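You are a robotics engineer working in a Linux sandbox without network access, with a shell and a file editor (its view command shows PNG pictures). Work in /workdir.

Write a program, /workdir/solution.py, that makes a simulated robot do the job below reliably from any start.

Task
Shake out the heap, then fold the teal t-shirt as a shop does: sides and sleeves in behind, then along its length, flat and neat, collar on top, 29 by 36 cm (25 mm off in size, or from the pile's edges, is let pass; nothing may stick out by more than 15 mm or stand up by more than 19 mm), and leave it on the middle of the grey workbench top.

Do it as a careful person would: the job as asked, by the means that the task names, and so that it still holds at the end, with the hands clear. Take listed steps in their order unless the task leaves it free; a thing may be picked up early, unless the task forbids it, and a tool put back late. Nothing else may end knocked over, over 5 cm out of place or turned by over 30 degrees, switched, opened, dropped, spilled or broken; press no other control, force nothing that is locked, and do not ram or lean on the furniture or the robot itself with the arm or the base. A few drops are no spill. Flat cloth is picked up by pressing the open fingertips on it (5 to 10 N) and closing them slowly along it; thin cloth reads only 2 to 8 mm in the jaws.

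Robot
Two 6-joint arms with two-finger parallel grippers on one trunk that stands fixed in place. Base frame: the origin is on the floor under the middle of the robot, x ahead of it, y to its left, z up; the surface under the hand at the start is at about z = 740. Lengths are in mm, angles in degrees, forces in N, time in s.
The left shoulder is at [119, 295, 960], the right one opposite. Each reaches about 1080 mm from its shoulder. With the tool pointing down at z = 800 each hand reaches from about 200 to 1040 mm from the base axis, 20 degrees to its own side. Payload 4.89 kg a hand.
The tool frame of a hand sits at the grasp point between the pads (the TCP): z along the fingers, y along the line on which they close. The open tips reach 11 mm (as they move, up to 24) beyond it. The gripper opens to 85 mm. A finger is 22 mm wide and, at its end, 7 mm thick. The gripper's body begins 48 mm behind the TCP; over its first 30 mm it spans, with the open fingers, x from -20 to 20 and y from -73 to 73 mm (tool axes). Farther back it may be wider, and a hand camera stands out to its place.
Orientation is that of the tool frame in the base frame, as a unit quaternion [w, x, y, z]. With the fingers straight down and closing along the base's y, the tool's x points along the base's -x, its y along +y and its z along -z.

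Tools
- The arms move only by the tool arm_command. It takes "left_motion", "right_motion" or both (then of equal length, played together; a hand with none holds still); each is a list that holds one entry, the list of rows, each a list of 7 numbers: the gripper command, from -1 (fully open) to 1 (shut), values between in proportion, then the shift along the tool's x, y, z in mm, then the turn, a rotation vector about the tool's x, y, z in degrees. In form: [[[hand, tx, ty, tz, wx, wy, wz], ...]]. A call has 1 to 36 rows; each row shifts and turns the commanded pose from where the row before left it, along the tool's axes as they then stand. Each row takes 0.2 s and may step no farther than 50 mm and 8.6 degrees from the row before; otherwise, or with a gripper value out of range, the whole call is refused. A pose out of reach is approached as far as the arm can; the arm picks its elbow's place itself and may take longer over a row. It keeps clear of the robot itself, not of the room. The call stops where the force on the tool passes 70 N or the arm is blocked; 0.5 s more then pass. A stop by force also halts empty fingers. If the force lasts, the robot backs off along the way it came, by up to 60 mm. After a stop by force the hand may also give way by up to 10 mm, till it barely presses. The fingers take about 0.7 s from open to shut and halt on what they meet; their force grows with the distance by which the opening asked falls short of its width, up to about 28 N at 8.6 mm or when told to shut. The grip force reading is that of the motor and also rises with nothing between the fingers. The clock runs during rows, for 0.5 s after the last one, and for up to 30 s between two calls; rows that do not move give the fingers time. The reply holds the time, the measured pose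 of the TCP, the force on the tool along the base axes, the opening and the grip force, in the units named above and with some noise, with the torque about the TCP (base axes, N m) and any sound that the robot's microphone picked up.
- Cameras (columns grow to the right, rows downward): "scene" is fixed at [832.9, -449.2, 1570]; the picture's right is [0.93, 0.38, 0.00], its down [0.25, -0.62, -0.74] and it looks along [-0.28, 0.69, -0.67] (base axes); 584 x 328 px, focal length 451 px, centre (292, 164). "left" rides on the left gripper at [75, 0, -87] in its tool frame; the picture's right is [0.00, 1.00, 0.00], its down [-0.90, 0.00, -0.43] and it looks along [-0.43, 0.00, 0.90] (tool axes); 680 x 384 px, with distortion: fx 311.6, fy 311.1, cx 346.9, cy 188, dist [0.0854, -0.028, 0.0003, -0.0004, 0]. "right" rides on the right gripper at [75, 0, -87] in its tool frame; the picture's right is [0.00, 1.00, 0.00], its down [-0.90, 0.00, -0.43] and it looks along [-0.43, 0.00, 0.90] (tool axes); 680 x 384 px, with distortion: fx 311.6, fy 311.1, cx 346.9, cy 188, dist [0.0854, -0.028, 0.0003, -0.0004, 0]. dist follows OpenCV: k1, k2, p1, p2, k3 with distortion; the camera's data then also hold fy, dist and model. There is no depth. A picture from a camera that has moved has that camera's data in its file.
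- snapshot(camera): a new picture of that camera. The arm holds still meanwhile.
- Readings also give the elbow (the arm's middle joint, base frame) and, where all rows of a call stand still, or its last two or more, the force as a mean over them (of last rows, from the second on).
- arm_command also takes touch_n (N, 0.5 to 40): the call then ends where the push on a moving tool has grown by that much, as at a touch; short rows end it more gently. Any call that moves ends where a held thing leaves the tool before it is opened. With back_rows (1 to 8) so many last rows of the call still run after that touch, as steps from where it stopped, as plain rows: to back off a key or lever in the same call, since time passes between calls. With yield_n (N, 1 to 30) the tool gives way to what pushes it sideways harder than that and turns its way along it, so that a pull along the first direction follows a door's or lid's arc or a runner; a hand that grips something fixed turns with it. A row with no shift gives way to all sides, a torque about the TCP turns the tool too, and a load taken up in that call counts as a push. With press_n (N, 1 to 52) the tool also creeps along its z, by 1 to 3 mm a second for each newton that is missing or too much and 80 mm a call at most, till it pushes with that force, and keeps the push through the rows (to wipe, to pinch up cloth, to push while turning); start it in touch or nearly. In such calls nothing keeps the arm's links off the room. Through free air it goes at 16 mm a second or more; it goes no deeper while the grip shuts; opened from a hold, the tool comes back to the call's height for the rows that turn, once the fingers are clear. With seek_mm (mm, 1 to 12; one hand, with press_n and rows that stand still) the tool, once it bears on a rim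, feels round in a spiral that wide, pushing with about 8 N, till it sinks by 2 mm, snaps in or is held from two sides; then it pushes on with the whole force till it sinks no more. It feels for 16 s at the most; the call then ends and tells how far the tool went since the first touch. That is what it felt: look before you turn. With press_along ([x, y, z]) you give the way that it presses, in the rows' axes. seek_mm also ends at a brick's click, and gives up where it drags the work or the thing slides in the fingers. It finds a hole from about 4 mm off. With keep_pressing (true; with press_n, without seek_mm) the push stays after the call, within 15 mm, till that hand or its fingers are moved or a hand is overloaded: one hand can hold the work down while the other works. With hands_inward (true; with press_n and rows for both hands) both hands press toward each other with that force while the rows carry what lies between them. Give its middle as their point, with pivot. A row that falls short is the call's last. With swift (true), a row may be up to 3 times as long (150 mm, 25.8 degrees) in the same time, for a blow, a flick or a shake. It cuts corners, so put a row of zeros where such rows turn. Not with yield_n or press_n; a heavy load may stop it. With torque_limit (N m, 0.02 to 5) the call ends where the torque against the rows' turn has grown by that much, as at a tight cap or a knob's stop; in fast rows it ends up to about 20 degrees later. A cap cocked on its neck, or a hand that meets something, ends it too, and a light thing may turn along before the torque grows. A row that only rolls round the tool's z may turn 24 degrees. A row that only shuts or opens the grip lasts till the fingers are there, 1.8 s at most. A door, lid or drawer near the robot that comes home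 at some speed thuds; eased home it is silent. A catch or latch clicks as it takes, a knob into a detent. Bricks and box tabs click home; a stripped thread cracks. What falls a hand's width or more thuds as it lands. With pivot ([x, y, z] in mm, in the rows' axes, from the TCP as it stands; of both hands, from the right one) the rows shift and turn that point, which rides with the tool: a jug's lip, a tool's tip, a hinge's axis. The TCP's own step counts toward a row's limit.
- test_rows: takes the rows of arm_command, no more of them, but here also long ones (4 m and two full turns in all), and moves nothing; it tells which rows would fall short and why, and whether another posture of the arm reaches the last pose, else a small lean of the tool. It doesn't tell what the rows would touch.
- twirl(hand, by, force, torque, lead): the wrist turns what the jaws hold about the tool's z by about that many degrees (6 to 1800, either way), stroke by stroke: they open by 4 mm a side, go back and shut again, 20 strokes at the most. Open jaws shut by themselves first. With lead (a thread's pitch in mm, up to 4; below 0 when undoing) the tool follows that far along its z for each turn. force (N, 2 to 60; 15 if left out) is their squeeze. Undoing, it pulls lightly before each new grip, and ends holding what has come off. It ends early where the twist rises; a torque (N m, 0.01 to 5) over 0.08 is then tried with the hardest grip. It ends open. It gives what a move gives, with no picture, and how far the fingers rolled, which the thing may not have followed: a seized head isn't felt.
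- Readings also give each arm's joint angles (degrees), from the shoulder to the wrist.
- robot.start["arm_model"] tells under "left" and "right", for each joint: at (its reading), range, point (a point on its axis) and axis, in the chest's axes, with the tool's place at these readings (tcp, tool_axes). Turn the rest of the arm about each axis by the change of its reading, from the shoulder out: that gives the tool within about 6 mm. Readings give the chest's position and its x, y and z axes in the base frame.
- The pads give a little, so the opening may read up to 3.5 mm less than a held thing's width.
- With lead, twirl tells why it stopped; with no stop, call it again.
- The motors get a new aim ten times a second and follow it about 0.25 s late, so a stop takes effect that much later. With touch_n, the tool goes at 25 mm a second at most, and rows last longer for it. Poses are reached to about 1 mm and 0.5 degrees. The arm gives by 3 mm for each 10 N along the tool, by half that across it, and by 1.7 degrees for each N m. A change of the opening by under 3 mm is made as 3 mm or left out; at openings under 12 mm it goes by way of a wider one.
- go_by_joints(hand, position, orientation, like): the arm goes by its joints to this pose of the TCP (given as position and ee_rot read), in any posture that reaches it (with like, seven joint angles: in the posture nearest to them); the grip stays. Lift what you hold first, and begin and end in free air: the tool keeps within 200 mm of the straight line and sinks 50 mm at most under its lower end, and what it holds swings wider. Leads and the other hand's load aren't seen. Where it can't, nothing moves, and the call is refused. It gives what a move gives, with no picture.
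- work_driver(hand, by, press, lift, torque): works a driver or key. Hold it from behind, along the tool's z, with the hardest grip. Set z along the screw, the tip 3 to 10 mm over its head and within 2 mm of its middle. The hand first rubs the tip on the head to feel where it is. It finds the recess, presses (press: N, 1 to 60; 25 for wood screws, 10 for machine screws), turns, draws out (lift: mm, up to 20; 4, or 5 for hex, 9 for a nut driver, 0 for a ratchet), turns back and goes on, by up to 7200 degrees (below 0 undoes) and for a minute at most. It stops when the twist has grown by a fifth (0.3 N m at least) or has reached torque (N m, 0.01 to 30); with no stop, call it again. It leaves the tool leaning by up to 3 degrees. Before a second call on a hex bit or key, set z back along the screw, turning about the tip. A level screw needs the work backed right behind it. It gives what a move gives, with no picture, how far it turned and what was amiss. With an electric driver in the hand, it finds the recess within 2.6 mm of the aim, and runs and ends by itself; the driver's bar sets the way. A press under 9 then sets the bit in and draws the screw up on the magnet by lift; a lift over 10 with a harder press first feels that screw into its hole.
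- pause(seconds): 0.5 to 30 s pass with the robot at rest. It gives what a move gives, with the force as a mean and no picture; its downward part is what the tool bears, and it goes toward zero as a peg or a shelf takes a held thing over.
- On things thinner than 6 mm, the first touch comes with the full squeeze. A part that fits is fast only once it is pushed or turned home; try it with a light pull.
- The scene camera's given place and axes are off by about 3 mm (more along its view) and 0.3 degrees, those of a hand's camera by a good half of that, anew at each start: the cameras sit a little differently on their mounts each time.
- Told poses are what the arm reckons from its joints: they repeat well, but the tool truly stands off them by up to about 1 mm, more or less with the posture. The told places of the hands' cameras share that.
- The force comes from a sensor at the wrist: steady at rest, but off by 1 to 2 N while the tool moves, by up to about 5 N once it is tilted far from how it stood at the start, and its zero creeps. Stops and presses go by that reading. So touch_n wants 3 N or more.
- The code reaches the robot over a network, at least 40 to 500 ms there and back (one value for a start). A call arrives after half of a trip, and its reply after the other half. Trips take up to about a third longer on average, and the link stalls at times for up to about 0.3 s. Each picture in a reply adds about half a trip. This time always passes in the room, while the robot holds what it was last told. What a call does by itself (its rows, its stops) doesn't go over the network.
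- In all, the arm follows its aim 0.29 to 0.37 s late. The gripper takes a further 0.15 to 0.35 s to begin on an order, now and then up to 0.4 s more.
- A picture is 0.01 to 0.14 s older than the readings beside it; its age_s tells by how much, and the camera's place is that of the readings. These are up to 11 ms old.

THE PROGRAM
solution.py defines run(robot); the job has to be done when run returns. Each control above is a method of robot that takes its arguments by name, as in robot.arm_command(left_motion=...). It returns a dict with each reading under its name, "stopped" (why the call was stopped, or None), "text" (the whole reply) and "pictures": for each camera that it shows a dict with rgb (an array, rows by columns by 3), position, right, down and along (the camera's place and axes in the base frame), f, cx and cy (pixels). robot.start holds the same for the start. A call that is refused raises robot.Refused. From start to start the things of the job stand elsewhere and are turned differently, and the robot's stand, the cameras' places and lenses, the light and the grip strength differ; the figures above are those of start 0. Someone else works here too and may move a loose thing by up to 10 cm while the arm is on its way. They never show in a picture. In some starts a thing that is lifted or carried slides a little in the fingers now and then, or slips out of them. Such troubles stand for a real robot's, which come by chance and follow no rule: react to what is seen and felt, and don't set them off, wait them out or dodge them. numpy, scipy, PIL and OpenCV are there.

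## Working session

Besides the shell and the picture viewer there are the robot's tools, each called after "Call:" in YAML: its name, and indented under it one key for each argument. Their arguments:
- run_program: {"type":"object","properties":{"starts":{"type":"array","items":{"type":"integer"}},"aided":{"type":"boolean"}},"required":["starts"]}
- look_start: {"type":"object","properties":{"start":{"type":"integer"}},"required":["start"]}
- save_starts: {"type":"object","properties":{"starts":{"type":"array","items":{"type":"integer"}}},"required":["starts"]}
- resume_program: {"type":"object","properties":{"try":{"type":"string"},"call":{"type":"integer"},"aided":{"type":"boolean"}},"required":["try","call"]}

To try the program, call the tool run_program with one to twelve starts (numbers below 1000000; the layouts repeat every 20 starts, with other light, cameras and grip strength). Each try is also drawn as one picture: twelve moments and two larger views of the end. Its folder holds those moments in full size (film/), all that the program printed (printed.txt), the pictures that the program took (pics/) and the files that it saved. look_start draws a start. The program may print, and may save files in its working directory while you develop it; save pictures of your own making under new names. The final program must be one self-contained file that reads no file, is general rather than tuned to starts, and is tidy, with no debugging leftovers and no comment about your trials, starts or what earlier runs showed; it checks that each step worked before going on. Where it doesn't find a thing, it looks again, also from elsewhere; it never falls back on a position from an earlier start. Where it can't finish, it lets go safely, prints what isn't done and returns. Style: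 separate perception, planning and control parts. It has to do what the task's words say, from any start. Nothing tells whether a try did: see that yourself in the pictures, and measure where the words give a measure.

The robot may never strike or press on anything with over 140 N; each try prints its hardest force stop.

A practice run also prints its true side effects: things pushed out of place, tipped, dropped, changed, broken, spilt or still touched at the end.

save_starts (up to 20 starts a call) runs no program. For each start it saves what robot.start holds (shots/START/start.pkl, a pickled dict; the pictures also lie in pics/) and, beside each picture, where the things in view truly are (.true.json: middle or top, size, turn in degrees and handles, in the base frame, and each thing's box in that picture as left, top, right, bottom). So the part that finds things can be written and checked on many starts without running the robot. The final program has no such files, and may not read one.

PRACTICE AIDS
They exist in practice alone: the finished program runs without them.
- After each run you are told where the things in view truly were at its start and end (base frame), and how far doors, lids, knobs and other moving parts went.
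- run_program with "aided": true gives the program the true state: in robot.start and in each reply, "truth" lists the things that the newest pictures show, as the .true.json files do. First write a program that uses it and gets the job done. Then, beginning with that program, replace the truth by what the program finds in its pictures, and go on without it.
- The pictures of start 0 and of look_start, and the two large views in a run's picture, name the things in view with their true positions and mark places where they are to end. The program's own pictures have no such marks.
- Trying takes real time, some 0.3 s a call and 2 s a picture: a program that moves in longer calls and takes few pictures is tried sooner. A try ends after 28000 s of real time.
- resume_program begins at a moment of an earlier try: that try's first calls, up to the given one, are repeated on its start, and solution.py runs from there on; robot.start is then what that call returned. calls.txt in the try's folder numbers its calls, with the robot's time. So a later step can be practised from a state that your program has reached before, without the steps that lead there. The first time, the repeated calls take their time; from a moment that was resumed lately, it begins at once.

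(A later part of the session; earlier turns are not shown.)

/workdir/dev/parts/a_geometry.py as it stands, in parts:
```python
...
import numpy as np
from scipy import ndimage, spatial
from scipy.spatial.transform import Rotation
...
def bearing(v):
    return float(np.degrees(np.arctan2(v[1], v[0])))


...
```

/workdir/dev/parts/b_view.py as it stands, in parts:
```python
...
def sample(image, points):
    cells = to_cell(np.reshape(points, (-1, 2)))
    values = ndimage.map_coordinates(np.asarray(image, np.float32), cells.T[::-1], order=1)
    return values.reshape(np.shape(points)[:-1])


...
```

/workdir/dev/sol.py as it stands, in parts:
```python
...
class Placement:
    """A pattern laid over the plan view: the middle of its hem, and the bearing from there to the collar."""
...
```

```bash
cd /workdir/runs; cut -c1-260 007_start0/log.txt | head -130
```

```text
  #1 [   3 +2] t=3.1 (+3.1, 10 rows) {'swift': True} L [476, 526, 1286] F[0.4, 0.5, -0.1] w85.3 g0 R [475, 38, 1286] F[0.7, 0.2, -0.2] w85.3 g0 
  #2 snap left oc [[494, 319, 742], [525, 300, 741], [495, 237, 770], [496, 250, 744]] neck [650, 255, 819] open 0.12 top 881
  #3 snap right oc [[494, 319, 742], [525, 300, 741], [495, 237, 770], [496, 250, 744]] neck [650, 255, 819] open 0.12 top 881
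  #4 snap scene oc [[494, 319, 742], [525, 300, 741], [495, 237, 770], [496, 250, 744]] neck [650, 255, 819] open 0.12 top 881
bench [ 247. 1049. -344.  867.] 42.5
ROUND 0
pinch scheme 1 {'left': [519.0, 360.0, 762.0, -0.0, 0.0, 124.0]}
  #5 [  24 +14] t=7.5 (+4.4, 6 rows) {'swift': True} L [518, 359, 768] F[0.4, 0.7, 2.1] w45.1 g0 R [450, -208, 1150] F[0.4, 0.7, -0.3] w85.3 g0 
  #6 [  54 +30] t=8.8 (+1.3, 2 rows) {'press_n': 7} L [518, 359, 767] F[0.3, 0.1, 3.9] w45.6 g0 
  #7 [ 246 +192] t=16.2 (+7.4, 8 rows) {'press_n': 7} L [518, 360, 768] F[-0.2, 0.4, 6.6] w6.1 g15 
  #8 [ 388 +142] t=21.7 (+5.5, 18 rows) {'swift': True} L [503, 229, 1637] F[0.6, 0.5, -1.7] w4.8 g28 R [428, -104, 1165] F[1.2, 0.3, -0.4] w85.3 g0 
  #9 snap right oc [[484, 232, 1592], [577, 260, 1226], [591, 206, 997], [473, 245, 1282]] neck [499, 155, 1141] open 0.07 top 1653
hang length 640.415362169698 z 996.8846378303019
  #10 [ 488 +93] t=26.4 (+4.7, 12 rows) {'swift': True} L [504, 752, 961] F[-0.1, 0.0, -0.3] w4.4 g28 R [452, 178, 1047] F[-0.1, 0.4, -0.5] w85.3 g0 
  #11 snap right oc [[463, 745, 908], [580, 552, 742], [578, 219, 741], [494, 568, 741]] neck [474, 292, 742] open 0.24 top 984
pinch scheme 0 {'right': [570.0, 215.0, 762.0, -0.0, 0.0, 113.0]}
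  #12 [ 544 +47] t=28.6 (+2.2, 4 rows) {'swift': True} R [571, 214, 768] F[-0.2, 0.0, 0.8] w45.1 g0 
  #13 [ 577 +33] t=29.9 (+1.3, 2 rows) {'press_n': 7} R [572, 215, 766] F[0.1, -0.2, 5.9] w45.6 g1 
  #14 [ 671 +93] t=33.8 (+3.9, 6 rows) {'press_n': 7} R [572, 215, 769] F[-0.7, -0.5, 4.9] w8.0 g20 
  #15 [ 750 +80] t=37.2 (+3.4, 8 rows) {'swift': True} L [482, 606, 1419] F[0.2, -0.3, -0.2] w4.4 g28 R [478, 60, 1418] F[0.3, 1.3, -0.7] w7.6 g19 
  #16 [ 830 +80] t=41.3 (+4.1, 16 rows) {'touch_n': 4.5} L [482, 676, 1419] F[0.1, -3.7, -0.1] w4.4 g28 R [477, -10, 1418] F[0.3, 3.9, -0.4] w7.6 g19 stopped in row 16 (left hand): the force on the tool changed by as much as was asked; the commanded pose now l
taut 680.4
  #17 [ 973 +143] t=46.9 (+5.6, 21 rows) {'swift': True} L [359, 798, 786] F[0.1, -3.5, 0.8] w4.8 g28 R [359, 112, 785] F[0.0, 3.7, 0.3] w6.7 g17 
  #18 [1047 +74] t=52.0 (+5.1, 8 rows)  L [360, 800, 916] F[0.5, 0.5, 0.0] w85.3 g0 R [360, 113, 915] F[0.3, 0.2, -0.2] w85.3 g0 
  #19 [1050 +4] t=54.2 (+2.2, 5 rows) {'swift': True} L [463, 633, 1286] F[0.0, 0.2, 0.3] w85.3 g0 R [466, 224, 1286] F[0.2, 0.1, -0.3] w85.3 g0 
  #20 snap left oc [[305, 780, 742], [640, 518, 746], [374, 115, 751], [585, 666, 742]] neck [504, 297, 742] open 0.41 top 788
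  #21 snap right oc [[305, 780, 742], [640, 518, 746], [374, 115, 751], [585, 666, 742]] neck [504, 297, 742] open 0.41 top 788
  #22 snap scene oc [[305, 780, 742], [640, 518, 746], [374, 115, 751], [585, 666, 742]] neck [504, 297, 742] open 0.41 top 788
LOOK share 0.46 score 384 rival 308 angle 239 print 0 hem 0.3/0.6 side 0.8/0.0 cuff 0.0/0.0 shoulder 0.1/0.0 neck 0.0/0.0
ROUND 1
TIPS
pinch scheme 1 {'left': [614.0, 521.0, 762.0, 0.0, 0.0, 3.0], 'right': [362.0, 111.0, 762.0, -0.0, 0.0, 96.0]}
  #23 [1069 +14] t=59.4 (+5.2, 12 rows) {'swift': True} L [614, 523, 765] F[0.1, 0.2, 0.8] w45.1 g0 R [361, 112, 765] F[0.4, 0.2, 0.0] w45.1 g0 
  #24 [1089 +20] t=60.7 (+1.3, 2 rows) {'press_n': 7} L [614, 523, 764] F[-1.5, -0.2, 7.7] w45.6 g1 R [361, 111, 762] F[-0.2, -0.2, 4.2] w45.1 g0 
  #25 [1242 +153] t=68.0 (+7.3, 8 rows) {'press_n': 7} L [614, 523, 767] F[0.4, 0.0, 6.7] w3.1 g6 R [361, 112, 764] F[-0.3, -0.6, 8.0] w6.3 g22 
  #26 [1311 +69] t=71.3 (+3.3, 7 rows) {'swift': True} L [481, 554, 1417] F[0.7, 0.0, 0.2] w2.7 g6 R [482, 110, 1417] F[0.0, 0.6, -0.9] w6.1 g21 
  #27 [1374 +63] t=74.8 (+3.5, 16 rows) {'touch_n': 4.5} L [481, 609, 1417] F[0.7, -3.3, 0.5] w3.1 g6 R [482, 56, 1416] F[0.5, 4.2, 0.1] w6.1 g21 stopped in row 13 (left hand): the force on the tool changed by as much as was asked; the commanded pose now lies 
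taut 548.8
  #28 [1497 +123] t=80.4 (+5.6, 21 rows) {'swift': True} L [358, 731, 786] F[0.0, -3.1, 0.4] w2.7 g5 R [358, 176, 786] F[0.6, 3.5, 0.2] w6.1 g21 
  #29 [1551 +54] t=85.0 (+4.6, 8 rows)  L [360, 732, 916] F[0.6, 0.4, 0.0] w84.8 g0 R [361, 176, 914] F[-0.1, 0.3, -0.1] w85.3 g0 
  #30 [1555 +4] t=88.0 (+3.0, 9 rows) {'swift': True} L [466, 633, 1285] F[0.5, 0.6, 0.4] w84.8 g0 R [466, 224, 1286] F[0.2, 0.3, 0.1] w85.3 g0 
  #31 snap left oc [[762, 747, 742], [359, 727, 752], [340, 180, 766], [705, 307, 741]] neck [570, 140, 742] open 0.79 top 793
  #32 snap right oc [[762, 747, 742], [359, 727, 752], [340, 180, 766], [705, 307, 741]] neck [570, 140, 742] open 0.79 top 793
  #33 snap scene oc [[762, 747, 742], [359, 727, 752], [340, 180, 766], [705, 307, 741]] neck [570, 140, 742] open 0.79 top 793
LOOK share 0.92 score 970 rival 725 angle 266 print 2375 hem 1.0/0.4 side 1.0/0.5 cuff 0.0/0.0 shoulder 0.2/0.2 neck 0.2/0.5
ROUND 2
HOLD False False [-145.  594.] [-145.   19.] face up True over 64 19 498
pinch scheme 0 {'right': [662.0, 162.0, 762.0, 0.0, 0.0, 86.0], 'left': [699.0, 736.0, 762.0, 0.0, 0.0, 86.0]}
  #34 [1570 +9] t=92.0 (+4.0, 7 rows) {'swift': True} L [698, 737, 766] F[0.4, 0.1, 0.5] w44.7 g0 R [661, 161, 766] F[0.8, 0.4, 0.3] w45.1 g0 
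  #35 [1586 +16] t=93.3 (+1.3, 2 rows) {'press_n': 7} L [699, 737, 763] F[-0.6, -1.0, 7.0] w45.6 g1 R [661, 161, 764] F[-0.8, -0.9, 8.3] w45.6 g2 
  #36 [1672 +86] t=100.3 (+7.0, 6 rows) {'press_n': 7} L [699, 737, 766] F[1.2, 0.3, 4.9] w3.1 g7 R [661, 162, 767] F[-0.5, 0.5, 5.3] w4.0 g28 
  #37 [1715 +43] t=103.6 (+3.3, 7 rows) {'swift': True} L [400, 665, 1296] F[0.7, -0.1, 0.2] w3.1 g7 R [401, 138, 1295] F[0.4, 0.7, -0.7] w4.0 g28 
  #38 [1766 +51] t=107.7 (+4.1, 16 rows) {'touch_n': 4.5} L [400, 744, 1296] F[0.4, -3.3, 0.1] w3.1 g7 R [401, 58, 1295] F[0.5, 4.4, -0.4] w4.0 g28 
  #39 [1795 +29] t=109.5 (+1.8, 16 rows) {'touch_n': 4.5} L [400, 756, 1296] F[0.2, -5.6, -0.1] w3.1 g8 R [401, 46, 1295] F[0.5, 6.6, -0.8] w4.0 g28 stopped in row 5 (right hand): the force on the tool changed by as much as was asked; the commanded pose now li
taut 704.8
  #40 [1885 +90] t=115.0 (+5.5, 19 rows) {'swift': True} L [800, 815, 775] F[0.2, -5.0, 0.0] w3.1 g7 R [798, 108, 776] F[0.1, 5.4, 0.3] w4.0 g27 
  #41 [1921 +36] t=120.1 (+5.1, 8 rows)  L [799, 818, 908] F[0.3, 0.6, -0.5] w85.3 g0 R [798, 107, 906] F[0.2, 0.4, 0.0] w84.8 g0 
  #42 [1923 +2] t=122.3 (+2.2, 5 rows) {'swift': True} L [464, 634, 1284] F[0.1, 0.1, 0.2] w85.3 g0 R [466, 224, 1287] F[0.2, 0.7, 0.1] w84.8 g0 
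  #43 snap left oc [[816, 817, 742], [447, 735, 754], [381, 212, 753], [624, 324, 745]] neck [750, 135, 742] open 0.73 top 764
  #44 snap right oc [[816, 817, 742], [447, 735, 754], [381, 212, 753], [624, 324, 745]] neck [750, 135, 742] open 0.73 top 764
  #45 snap scene oc [[816, 817, 742], [447, 735, 754], [381, 212, 753], [624, 324, 745]] neck [750, 135, 742] open 0.73 top 764
LOOK share 0.85 score 1056 rival 652 angle 278 print 4306 hem 0.1/1.0 side 0.0/1.0 cuff 0.0/0.9 shoulder 0.1/1.0 neck 0.8/1.0
ROUND 3
HOLD False True [145. 609.] [145.  19.] face up True over 49 19 498
pinch scheme 1 {'right': [593.0, 146.0, 762.0, -0.0, 0.0, 98.0], 'left': [515.0, 731.0, 762.0, -0.0, 0.0, 98.0]}
  #46 [1936 +8] t=126.4 (+4.1, 7 rows) {'swift': True} L [515, 732, 766] F[-0.3, 0.3, 0.4] w45.1 g0 R [592, 147, 765] F[0.4, 0.2, 1.0] w44.7 g0 
  #47 [1949 +12] t=127.7 (+1.3, 2 rows) {'press_n': 7} L [516, 732, 764] F[-0.9, -0.9, 6.9] w45.6 g0 R [592, 146, 764] F[0.3, -0.6, 7.7] w45.1 g1 
  #48 [2049 +100] t=135.2 (+7.5, 8 rows) {'press_n': 7} L [516, 733, 766] F[-1.2, 1.5, 6.6] w5.2 g5 R [592, 147, 766] F[1.1, 0.3, 5.5] w4.4 g9 
  #49 [2096 +47] t=138.4 (+3.2, 7 rows) {'swift': True} L [398, 686, 1294] F[0.2, 0.1, -0.4] w4.8 g4 R [404, 102, 1295] F[0.4, 0.6, -0.6] w4.4 g8 
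  #50 [2127 +31] t=141.1 (+2.7, 16 rows) {'touch_n': 4.5} L [398, 720, 1294] F[0.3, -3.3, 0.0] w4.8 g4 R [403, 69, 1294] F[0.8, 4.4, -0.8] w4.4 g8 stopped in row 9 (left hand): the force on the tool changed by as much as was asked; the commanded pose now lies 
taut 645.5999999999999
  #51 [2203 +77] t=146.3 (+5.2, 18 rows) {'swift': True} L [796, 739, 775] F[-0.4, -1.3, 0.5] w4.8 g4 R [797, 98, 778] F[-0.7, 2.3, -0.4] w4.4 g9 
  #52 [2236 +33] t=150.3 (+4.0, 8 rows)  L [796, 739, 904] F[0.5, 0.6, -0.3] w84.8 g0 R [795, 97, 906] F[0.3, 0.4, 0.0] w84.8 g0 
  #53 [2239 +3] t=153.1 (+2.8, 5 rows) {'swift': True} L [467, 634, 1287] F[0.5, 0.5, 0.1] w84.8 g0 R [464, 225, 1283] F[0.3, -0.2, 0.2] w84.8 g0 
  #54 snap left oc [[440, 741, 754], [752, 721, 759], [622, 192, 751], [323, 221, 748]] neck [668, 75, 742] open 0.76 top 761
  #55 snap right oc [[440, 741, 754], [752, 721, 759], [622, 192, 751], [323, 221, 748]] neck [668, 75, 742] open 0.76 top 761
  #56 snap scene oc [[440, 741, 754], [752, 721, 759], [622, 192, 751], [323, 221, 748]] neck [668, 75, 742] open 0.76 top 761
LOOK share 0.89 score 1187 rival 788 angle 269 print 0 hem 0.7/1.0 side 0.0/1.0 cuff 0.0/1.0 shoulder 0.0/1.0 neck 0.2/0.2
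ROUND 4
far edge [6.0, 6.0, 7.0, 8.0, 9.0, 10.0, 8.0, 9.0, 10.0] fold at 137.0
pinch scheme 0 {'right': [347.0, 271.0, 762.0, 0.0, 0.0, 89.0], 'left': [456.0, 717.0, 762.0, 0.0, 0.0, 89.0]}
  #57 [2260 +17] t=157.9 (+4.8, 7 rows) {'swift': True} L [457, 717, 766] F[0.5, 0.8, 0.2] w40.3 g0 R [346, 271, 768] F[0.0, 0.6, -0.2] w39.7 g0 
  #58 [2276 +16] t=159.3 (+1.4, 2 rows) {'press_n': 7} L [458, 717, 764] F[0.2, -0.7, 7.2] w40.7 g0 R [346, 271, 765] F[-0.2, -1.0, 6.5] w39.9 g0 
  #59 [2379 +102] t=166.4 (+7.1, 6 rows) {'press_n': 7} L [458, 718, 766] F[0.6, 1.7, 4.3] w4.4 g6 R [346, 272, 767] F[0.9, -0.5, 6.2] w3.6 g9 
  #60 [2421 +42] t=170.1 (+3.7, 14 rows)  L [597, 714, 770] F[0.8, 0.5, 1.8] w4.4 g6 R [690, 266, 776] F[-0.7, 0.8, 1.9] w3.6 g9 
  #61 [2446 +25] t=173.7 (+3.6, 8 rows)  L [597, 714, 899] F[0.1, 0.7, -0.4] w85.3 g0 R [691, 266, 905] F[0.2, 0.2, 0.2] w85.3 g0 
  #62 [2448 +2] t=176.5 (+2.8, 5 rows) {'swift': True} L [466, 633, 1286] F[0.6, 0.3, 0.0] w85.3 g0 R [465, 224, 1284] F[0.2, 0.3, -0.4] w85.3 g0 
  #63 snap left oc [[593, 735, 763], [734, 725, 759], [612, 198, 747], [670, 232, 769]] neck [659, 82, 742] open 0.54 top 773
  #64 snap right oc [[593, 735, 763], [734, 725, 759], [612, 198, 747], [670, 232, 769]] neck [659, 82, 742] open 0.54 top 773
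  #65 snap scene oc [[593, 735, 763], [734, 725, 759], [612, 198, 747], [670, 232, 769]] neck [659, 82, 742] open 0.54 top 773
LOOK share 0.62 score 574 rival 564 angle 270 print 0 hem 0.2/1.0 side 0.0/1.0 cuff 0.0/0.0 shoulder 0.0/0.2 neck 0.0/0.4
edges {-1: [-18.0, -16.0, -13.0, -8.0, -6.0, -4.0, -3.0, -4.0, -2.0, 2.0], 1: [7.0, 0.0, 4.0, -1.0, 0.0, -4.0, -6.0, -10.0, -11.0, -10.0]}
pinch scheme 1 {'right': [553.0, 125.0, 761.0, 0.0, -0.0, -2.0], 'left': [769.0, 119.0, 761.0, 0.0, -0.0, -2.0]}
  #66 [2464 +13] t=182.3 (+5.8, 12 rows) {'swift': True} L [771, 118, 768] F[0.4, 0.5, 0.1] w48.3 g0 R [554, 124, 766] F[0.5, 0.0, 1.0] w48.3 g0 
  #67 [2476 +11] t=183.6 (+1.3, 2 rows) {'press_n': 7} L [771, 118, 765] F[0.0, 0.6, 6.0] w48.7 g1 R [554, 125, 765] F[0.1, 0.0, 5.6] w48.7 g1 
  #68 [2561 +85] t=190.9 (+7.3, 8 rows) {'press_n': 7} L [771, 118, 768] F[1.0, 2.0, 7.5] w4.0 g28 R [554, 124, 769] F[2.1, 1.1, 6.3] w6.3 g9 
LENGTH high True D 394.2161336886867
  at 604 70 {'right': [553.0, 135.0, 810.0, 0.0, 0.0, -1.0], 'left': [769.0, 129.0, 810.0, 0.0, -0.0, -1.0]} clear 26
  at 614 130 {'right': [553.0, 125.0, 870.0, 0.0, 0.0, -1.0], 'left': [769.0, 119.0, 870.0, 0.0, -0.0, -1.0]} clear 27
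  at 833 290 {'right': [547.0, -95.0, 1030.0, 0.0, 0.0, -1.0], 'left': [763.0, -100.0, 1030.0, 6.0, -5.0, -1.0]} clear 24
  #69 [2596 +35] t=194.2 (+3.3, 11 rows)  L [762, -101, 1026] F[0.1, 1.0, -0.9] w3.6 g28 R [548, -96, 1027] F[0.0, 0.7, -0.7] w3.1 g28 
  #70 snap scene oc [[605, 364, 762], [749, 356, 759], [607, -80, 929], [618, -24, 867]] neck [654, -118, 984] open 0.41 top 1026
  #71 snap left oc [[605, 364, 762], [749, 356, 759], [607, -78, 929], [604, -41, 860]] neck [654, -118, 984] open 0.41 top 1026
  #72 snap right oc [[605, 364, 762], [749, 356, 759], [607, -78, 929], [604, -41, 860]] neck [654, -118, 984] open 0.41 top 1026
hem seen 374.8090364411921 truth 364.86351038094017
  at 655 290 {'right': [552.0, 83.0, 1030.0, 0.0, 0.0, -1.0], 'left': [768.0, 77.0, 1030.0, 0.0, -0.0, -1.0]} clear 29
  #73 [2624 +16] t=197.3 (+3.1, 4 rows)  L [768, 78, 1030] F[-0.5, 0.4, -0.3] w3.6 g28 R [552, 85, 1030] F[-0.2, 0.5, -0.4] w3.1 g28 
  #74 snap scene oc [[605, 364, 762], [749, 356, 759], [727, 107, 864], [521, 105, 845]] neck [658, 62, 988] open 0.29 top 1029
  at 447 130 {'right': [558.0, 291.0, 870.0, 2.0, -7.0, -1.0], 'left': [774.0, 285.0, 870.0, -0.0, -10.0, -1.0]} clear 33
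  at 357 62 {'right': [560.0, 381.0, 802.0, 14.0, 4.0, -1.0], 'left': [776.0, 375.0, 802.0, -1.0, -20.0, -1.0]} clear 79
  at 337 46 {'right': [561.0, 401.0, 786.0, 18.0, 6.0, -1.0], 'left': [777.0, 395.0, 786.0, -1.0, -25.0, -1.0]} clear 86
  #75 [2662 +33] t=201.0 (+3.7, 11 rows)  L [779, 396, 788] F[-0.2, 0.6, -0.3] w3.6 g28 R [561, 400, 786] F[0.7, -1.0, 1.1] w3.6 g28 
  #76 snap scene oc [[609, 402, 749], [748, 385, 749], [748, 295, 749], [545, 294, 752]] neck [672, 375, 781] open 0.25 top 815
  #77 [2694 +28] t=205.3 (+4.3, 12 rows)  L [780, 396, 897] F[0.5, 0.7, -0.2] w85.3 g0 R [561, 399, 901] F[0.1, 0.7, 0.3] w85.3 g0  left hand out of reach, approached as far as the arm can: row 11 (row 11: the arm would meet the other arm; short by 7.0 mm and 
  #78 [2697 +3] t=206.5 (+1.2, 10 rows) {'swift': True} L [776, 399, 902] F[0.0, 0.2, -0.4] w85.3 g0 R [556, 390, 922] F[0.2, 0.5, 0.8] w85.3 g0  left hand out of reach, approached as far as the arm can: row 1 (row 1: the arm would meet the other arm; short by
  #79 snap left oc [[609, 400, 753], [748, 384, 749], [748, 295, 749], [545, 293, 752]] neck [681, 384, 770] open 0.26 top 797
  #80 snap right oc [[609, 400, 753], [748, 384, 749], [748, 295, 749], [545, 293, 752]] neck [681, 384, 770] open 0.26 top 797
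  #81 snap scene oc [[609, 400, 753], [748, 384, 749], [748, 295, 749], [545, 293, 752]] neck [681, 384, 770] open 0.26 top 797
LOOK share 0.30 score 565 rival 562 angle 176 print 925 hem 1.0/0.4 side 0.8/0.0 cuff 0.0/0.0 shoulder 0.0/0.0 neck 0.0/0.0
```

```bash
cd /workdir/dev; cat ../shots/0/pics/*scene*.true.json | head -c 2500; echo; python fitshow.py /tmp/a.png 4 1.0 '007_start0:+'
```

```text
{"time_s": 0.0, "things": [{"name": "teal t-shirt", "centre": [592.0, 276.0, 786.0], "corners": [[637.0, 159.0, 750.0], [679.0, 362.0, 808.0], [497.0, 377.0, 755.0], [511.0, 181.0, 745.0]], "top_z": 881.0, "own_corners": [[494.0, 319.0, 742.0], [525.0, 300.0, 741.0], [495.0, 237.0, 770.0], [496.0, 250.0, 744.0]], "lies_open": 0.12, "neck": [650.0, 255.0, 819.0], "box": [267, 152, 362, 248]}, {"name": "washing basket", "centre": [801.0, -118.0, 775.0], "size": [300.0, 232.0, 70.0], "yaw": -173.0, "tilt": 0, "foot_top_z": [740.0, 810.0], "box": [273, 299, 406, 328]}]}
007_0 s020 sh 0.39 sc 394/383 ang 240 pr 0 hem 0.2/0.7 side 0.7/0.0 cuff 0.0/0.0 shou 0.1/0.0 neck 0.0/0.0 flat [] folded None hold None top 788.0 t 0.2
007_0 s031 sh 0.79 sc 1146/740 ang 273 pr 2412 hem 1.0/0.9 side 0.6/1.0 cuff 0.0/0.0 shou 0.6/0.5 neck 1.0/1.0 flat [] folded None hold (1, True) top 793.0 t 0.2
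007_0 s043 sh 0.73 sc 1451/704 ang 278 pr 4300 hem 0.7/1.0 side 0.0/1.0 cuff 0.0/1.0 shou 0.0/1.0 neck 0.9/1.0 flat [] folded None hold (1, True) top 764.0 t 0.2
007_0 s054 sh 0.76 sc 1338/857 ang 269 pr 0 hem 0.6/1.0 side 0.0/1.0 cuff 0.0/1.0 shou 0.2/1.0 neck 1.0/1.0 flat [1] folded None hold (1, True) top 761.0 t 0.2
007_0 s063 sh 0.53 sc 710/633 ang 270 pr 0 hem 0.2/1.0 side 0.0/1.0 cuff 0.0/0.0 shou 0.0/0.4 neck 0.0/1.0 flat [] folded None hold None top 773.0 t 0.2
007_0 s070 sh 0.50 sc 424/406 ang 272 pr 0 hem 0.3/0.1 side 0.0/0.5 cuff 0.0/0.0 shou 0.5/0.0 neck 0.6/0.0 flat [] folded None hold None top 1026.0 t 0.1
007_0 s079 sh 0.26 sc 575/563 ang 325 pr 3494 hem 0.0/0.0 side 0.1/0.0 cuff 0.5/0.0 shou 1.0/0.0 neck 0.2/0.0 flat [] folded None hold None top 797.0 t 0.1
```

View /tmp/a.png

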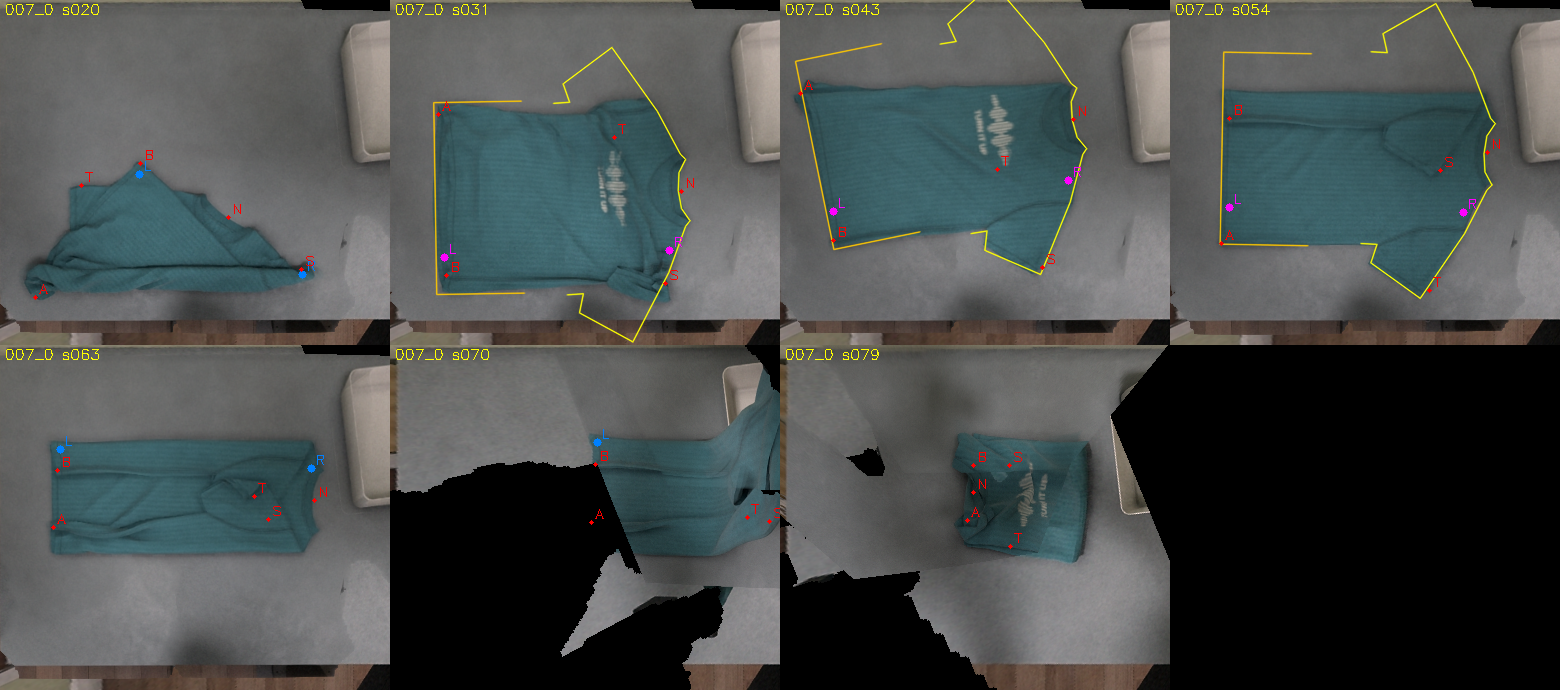

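```bash
cd /workdir/dev; cat > parts/f_strip.py <<'EOF'


class Oblong:
    """The folded shirt measured as an oblong whose length runs near a given bearing."""

    def __init__(self, mask, angle):
        u, v = np.arange(-330, 331, 2.0), np.arange(-480, 481, 2.0)
        grid = np.stack(np.meshgrid(u, v), -1)
        self.place = Placement(GRID[mask].mean(0), angle)
        for _ in range(3):
            inside = sample(mask, self.place.origin + grid @ self.place.axes) > 0.5
            rows = np.flatnonzero(inside.sum(1) > 0.6 * inside.sum(1).max())[8:-8]
            low = u[inside[rows].argmax(1)] - 1
            high = u[len(u) - 1 - inside[rows, ::-1].argmax(1)] + 1
            slope, middle = stats.theilslopes((low + high)[::4] / 2, v[rows][::4])[:2]
            measured, self.place = self.place, Placement(self.place.at(middle, 0),
                                                         self.place.angle - np.degrees(np.arctan(slope)))
        self.place, self.heights, self.sides = measured, v[rows], np.array([low, high])
        columns = np.flatnonzero(np.abs(u) < 110)
        self.bottom = float(np.median(v[inside[:, columns].argmax(0)])) - 1
        self.top = float(np.percentile(v[len(v) - 1 - inside[::-1, columns].argmax(0)], 93)) + 1
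        self.width, self.length = float(np.median(high - low)), self.top - self.bottom
        own = self.place.own(GRID[mask])
        self.sticks_out = float(max(np.abs(own[:, 0]).max() - self.width / 2, self.bottom - own[:, 1].min(),
                                    own[:, 1].max() - self.top))
        self.middle = self.place.at(0, (self.top + self.bottom) / 2)

    def side_at(self, side, v):
        return float(np.median(self.sides[int(side > 0), np.abs(self.heights - v) < 40]))
EOF
sed -i 's/^from scipy import ndimage, spatial$/from scipy import ndimage, spatial, stats/' parts/a_geometry.py
grep -n "stats" parts/*.py | head
```

```text
parts/a_geometry.py:6:from scipy import ndimage, spatial, stats
parts/b_view.py:37:    count, labels, stats, _ = cv2.connectedComponentsWithStats(mask.astype(np.uint8))
parts/b_view.py:38:    return labels == 1 + np.argmax(stats[1:, cv2.CC_STAT_AREA]) if count > 1 else mask > 0
parts/c_bench.py:68:    count, labels, stats, _ = cv2.connectedComponentsWithStats(edges.astype(np.uint8))
parts/c_bench.py:69:    long = [i for i in range(1, count) if max(stats[i, 2:4]) * CELL > 110]
parts/f_strip.py:15:            slope, middle = stats.theilslopes((low + high)[::4] / 2, v[rows][::4])[:2]
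```

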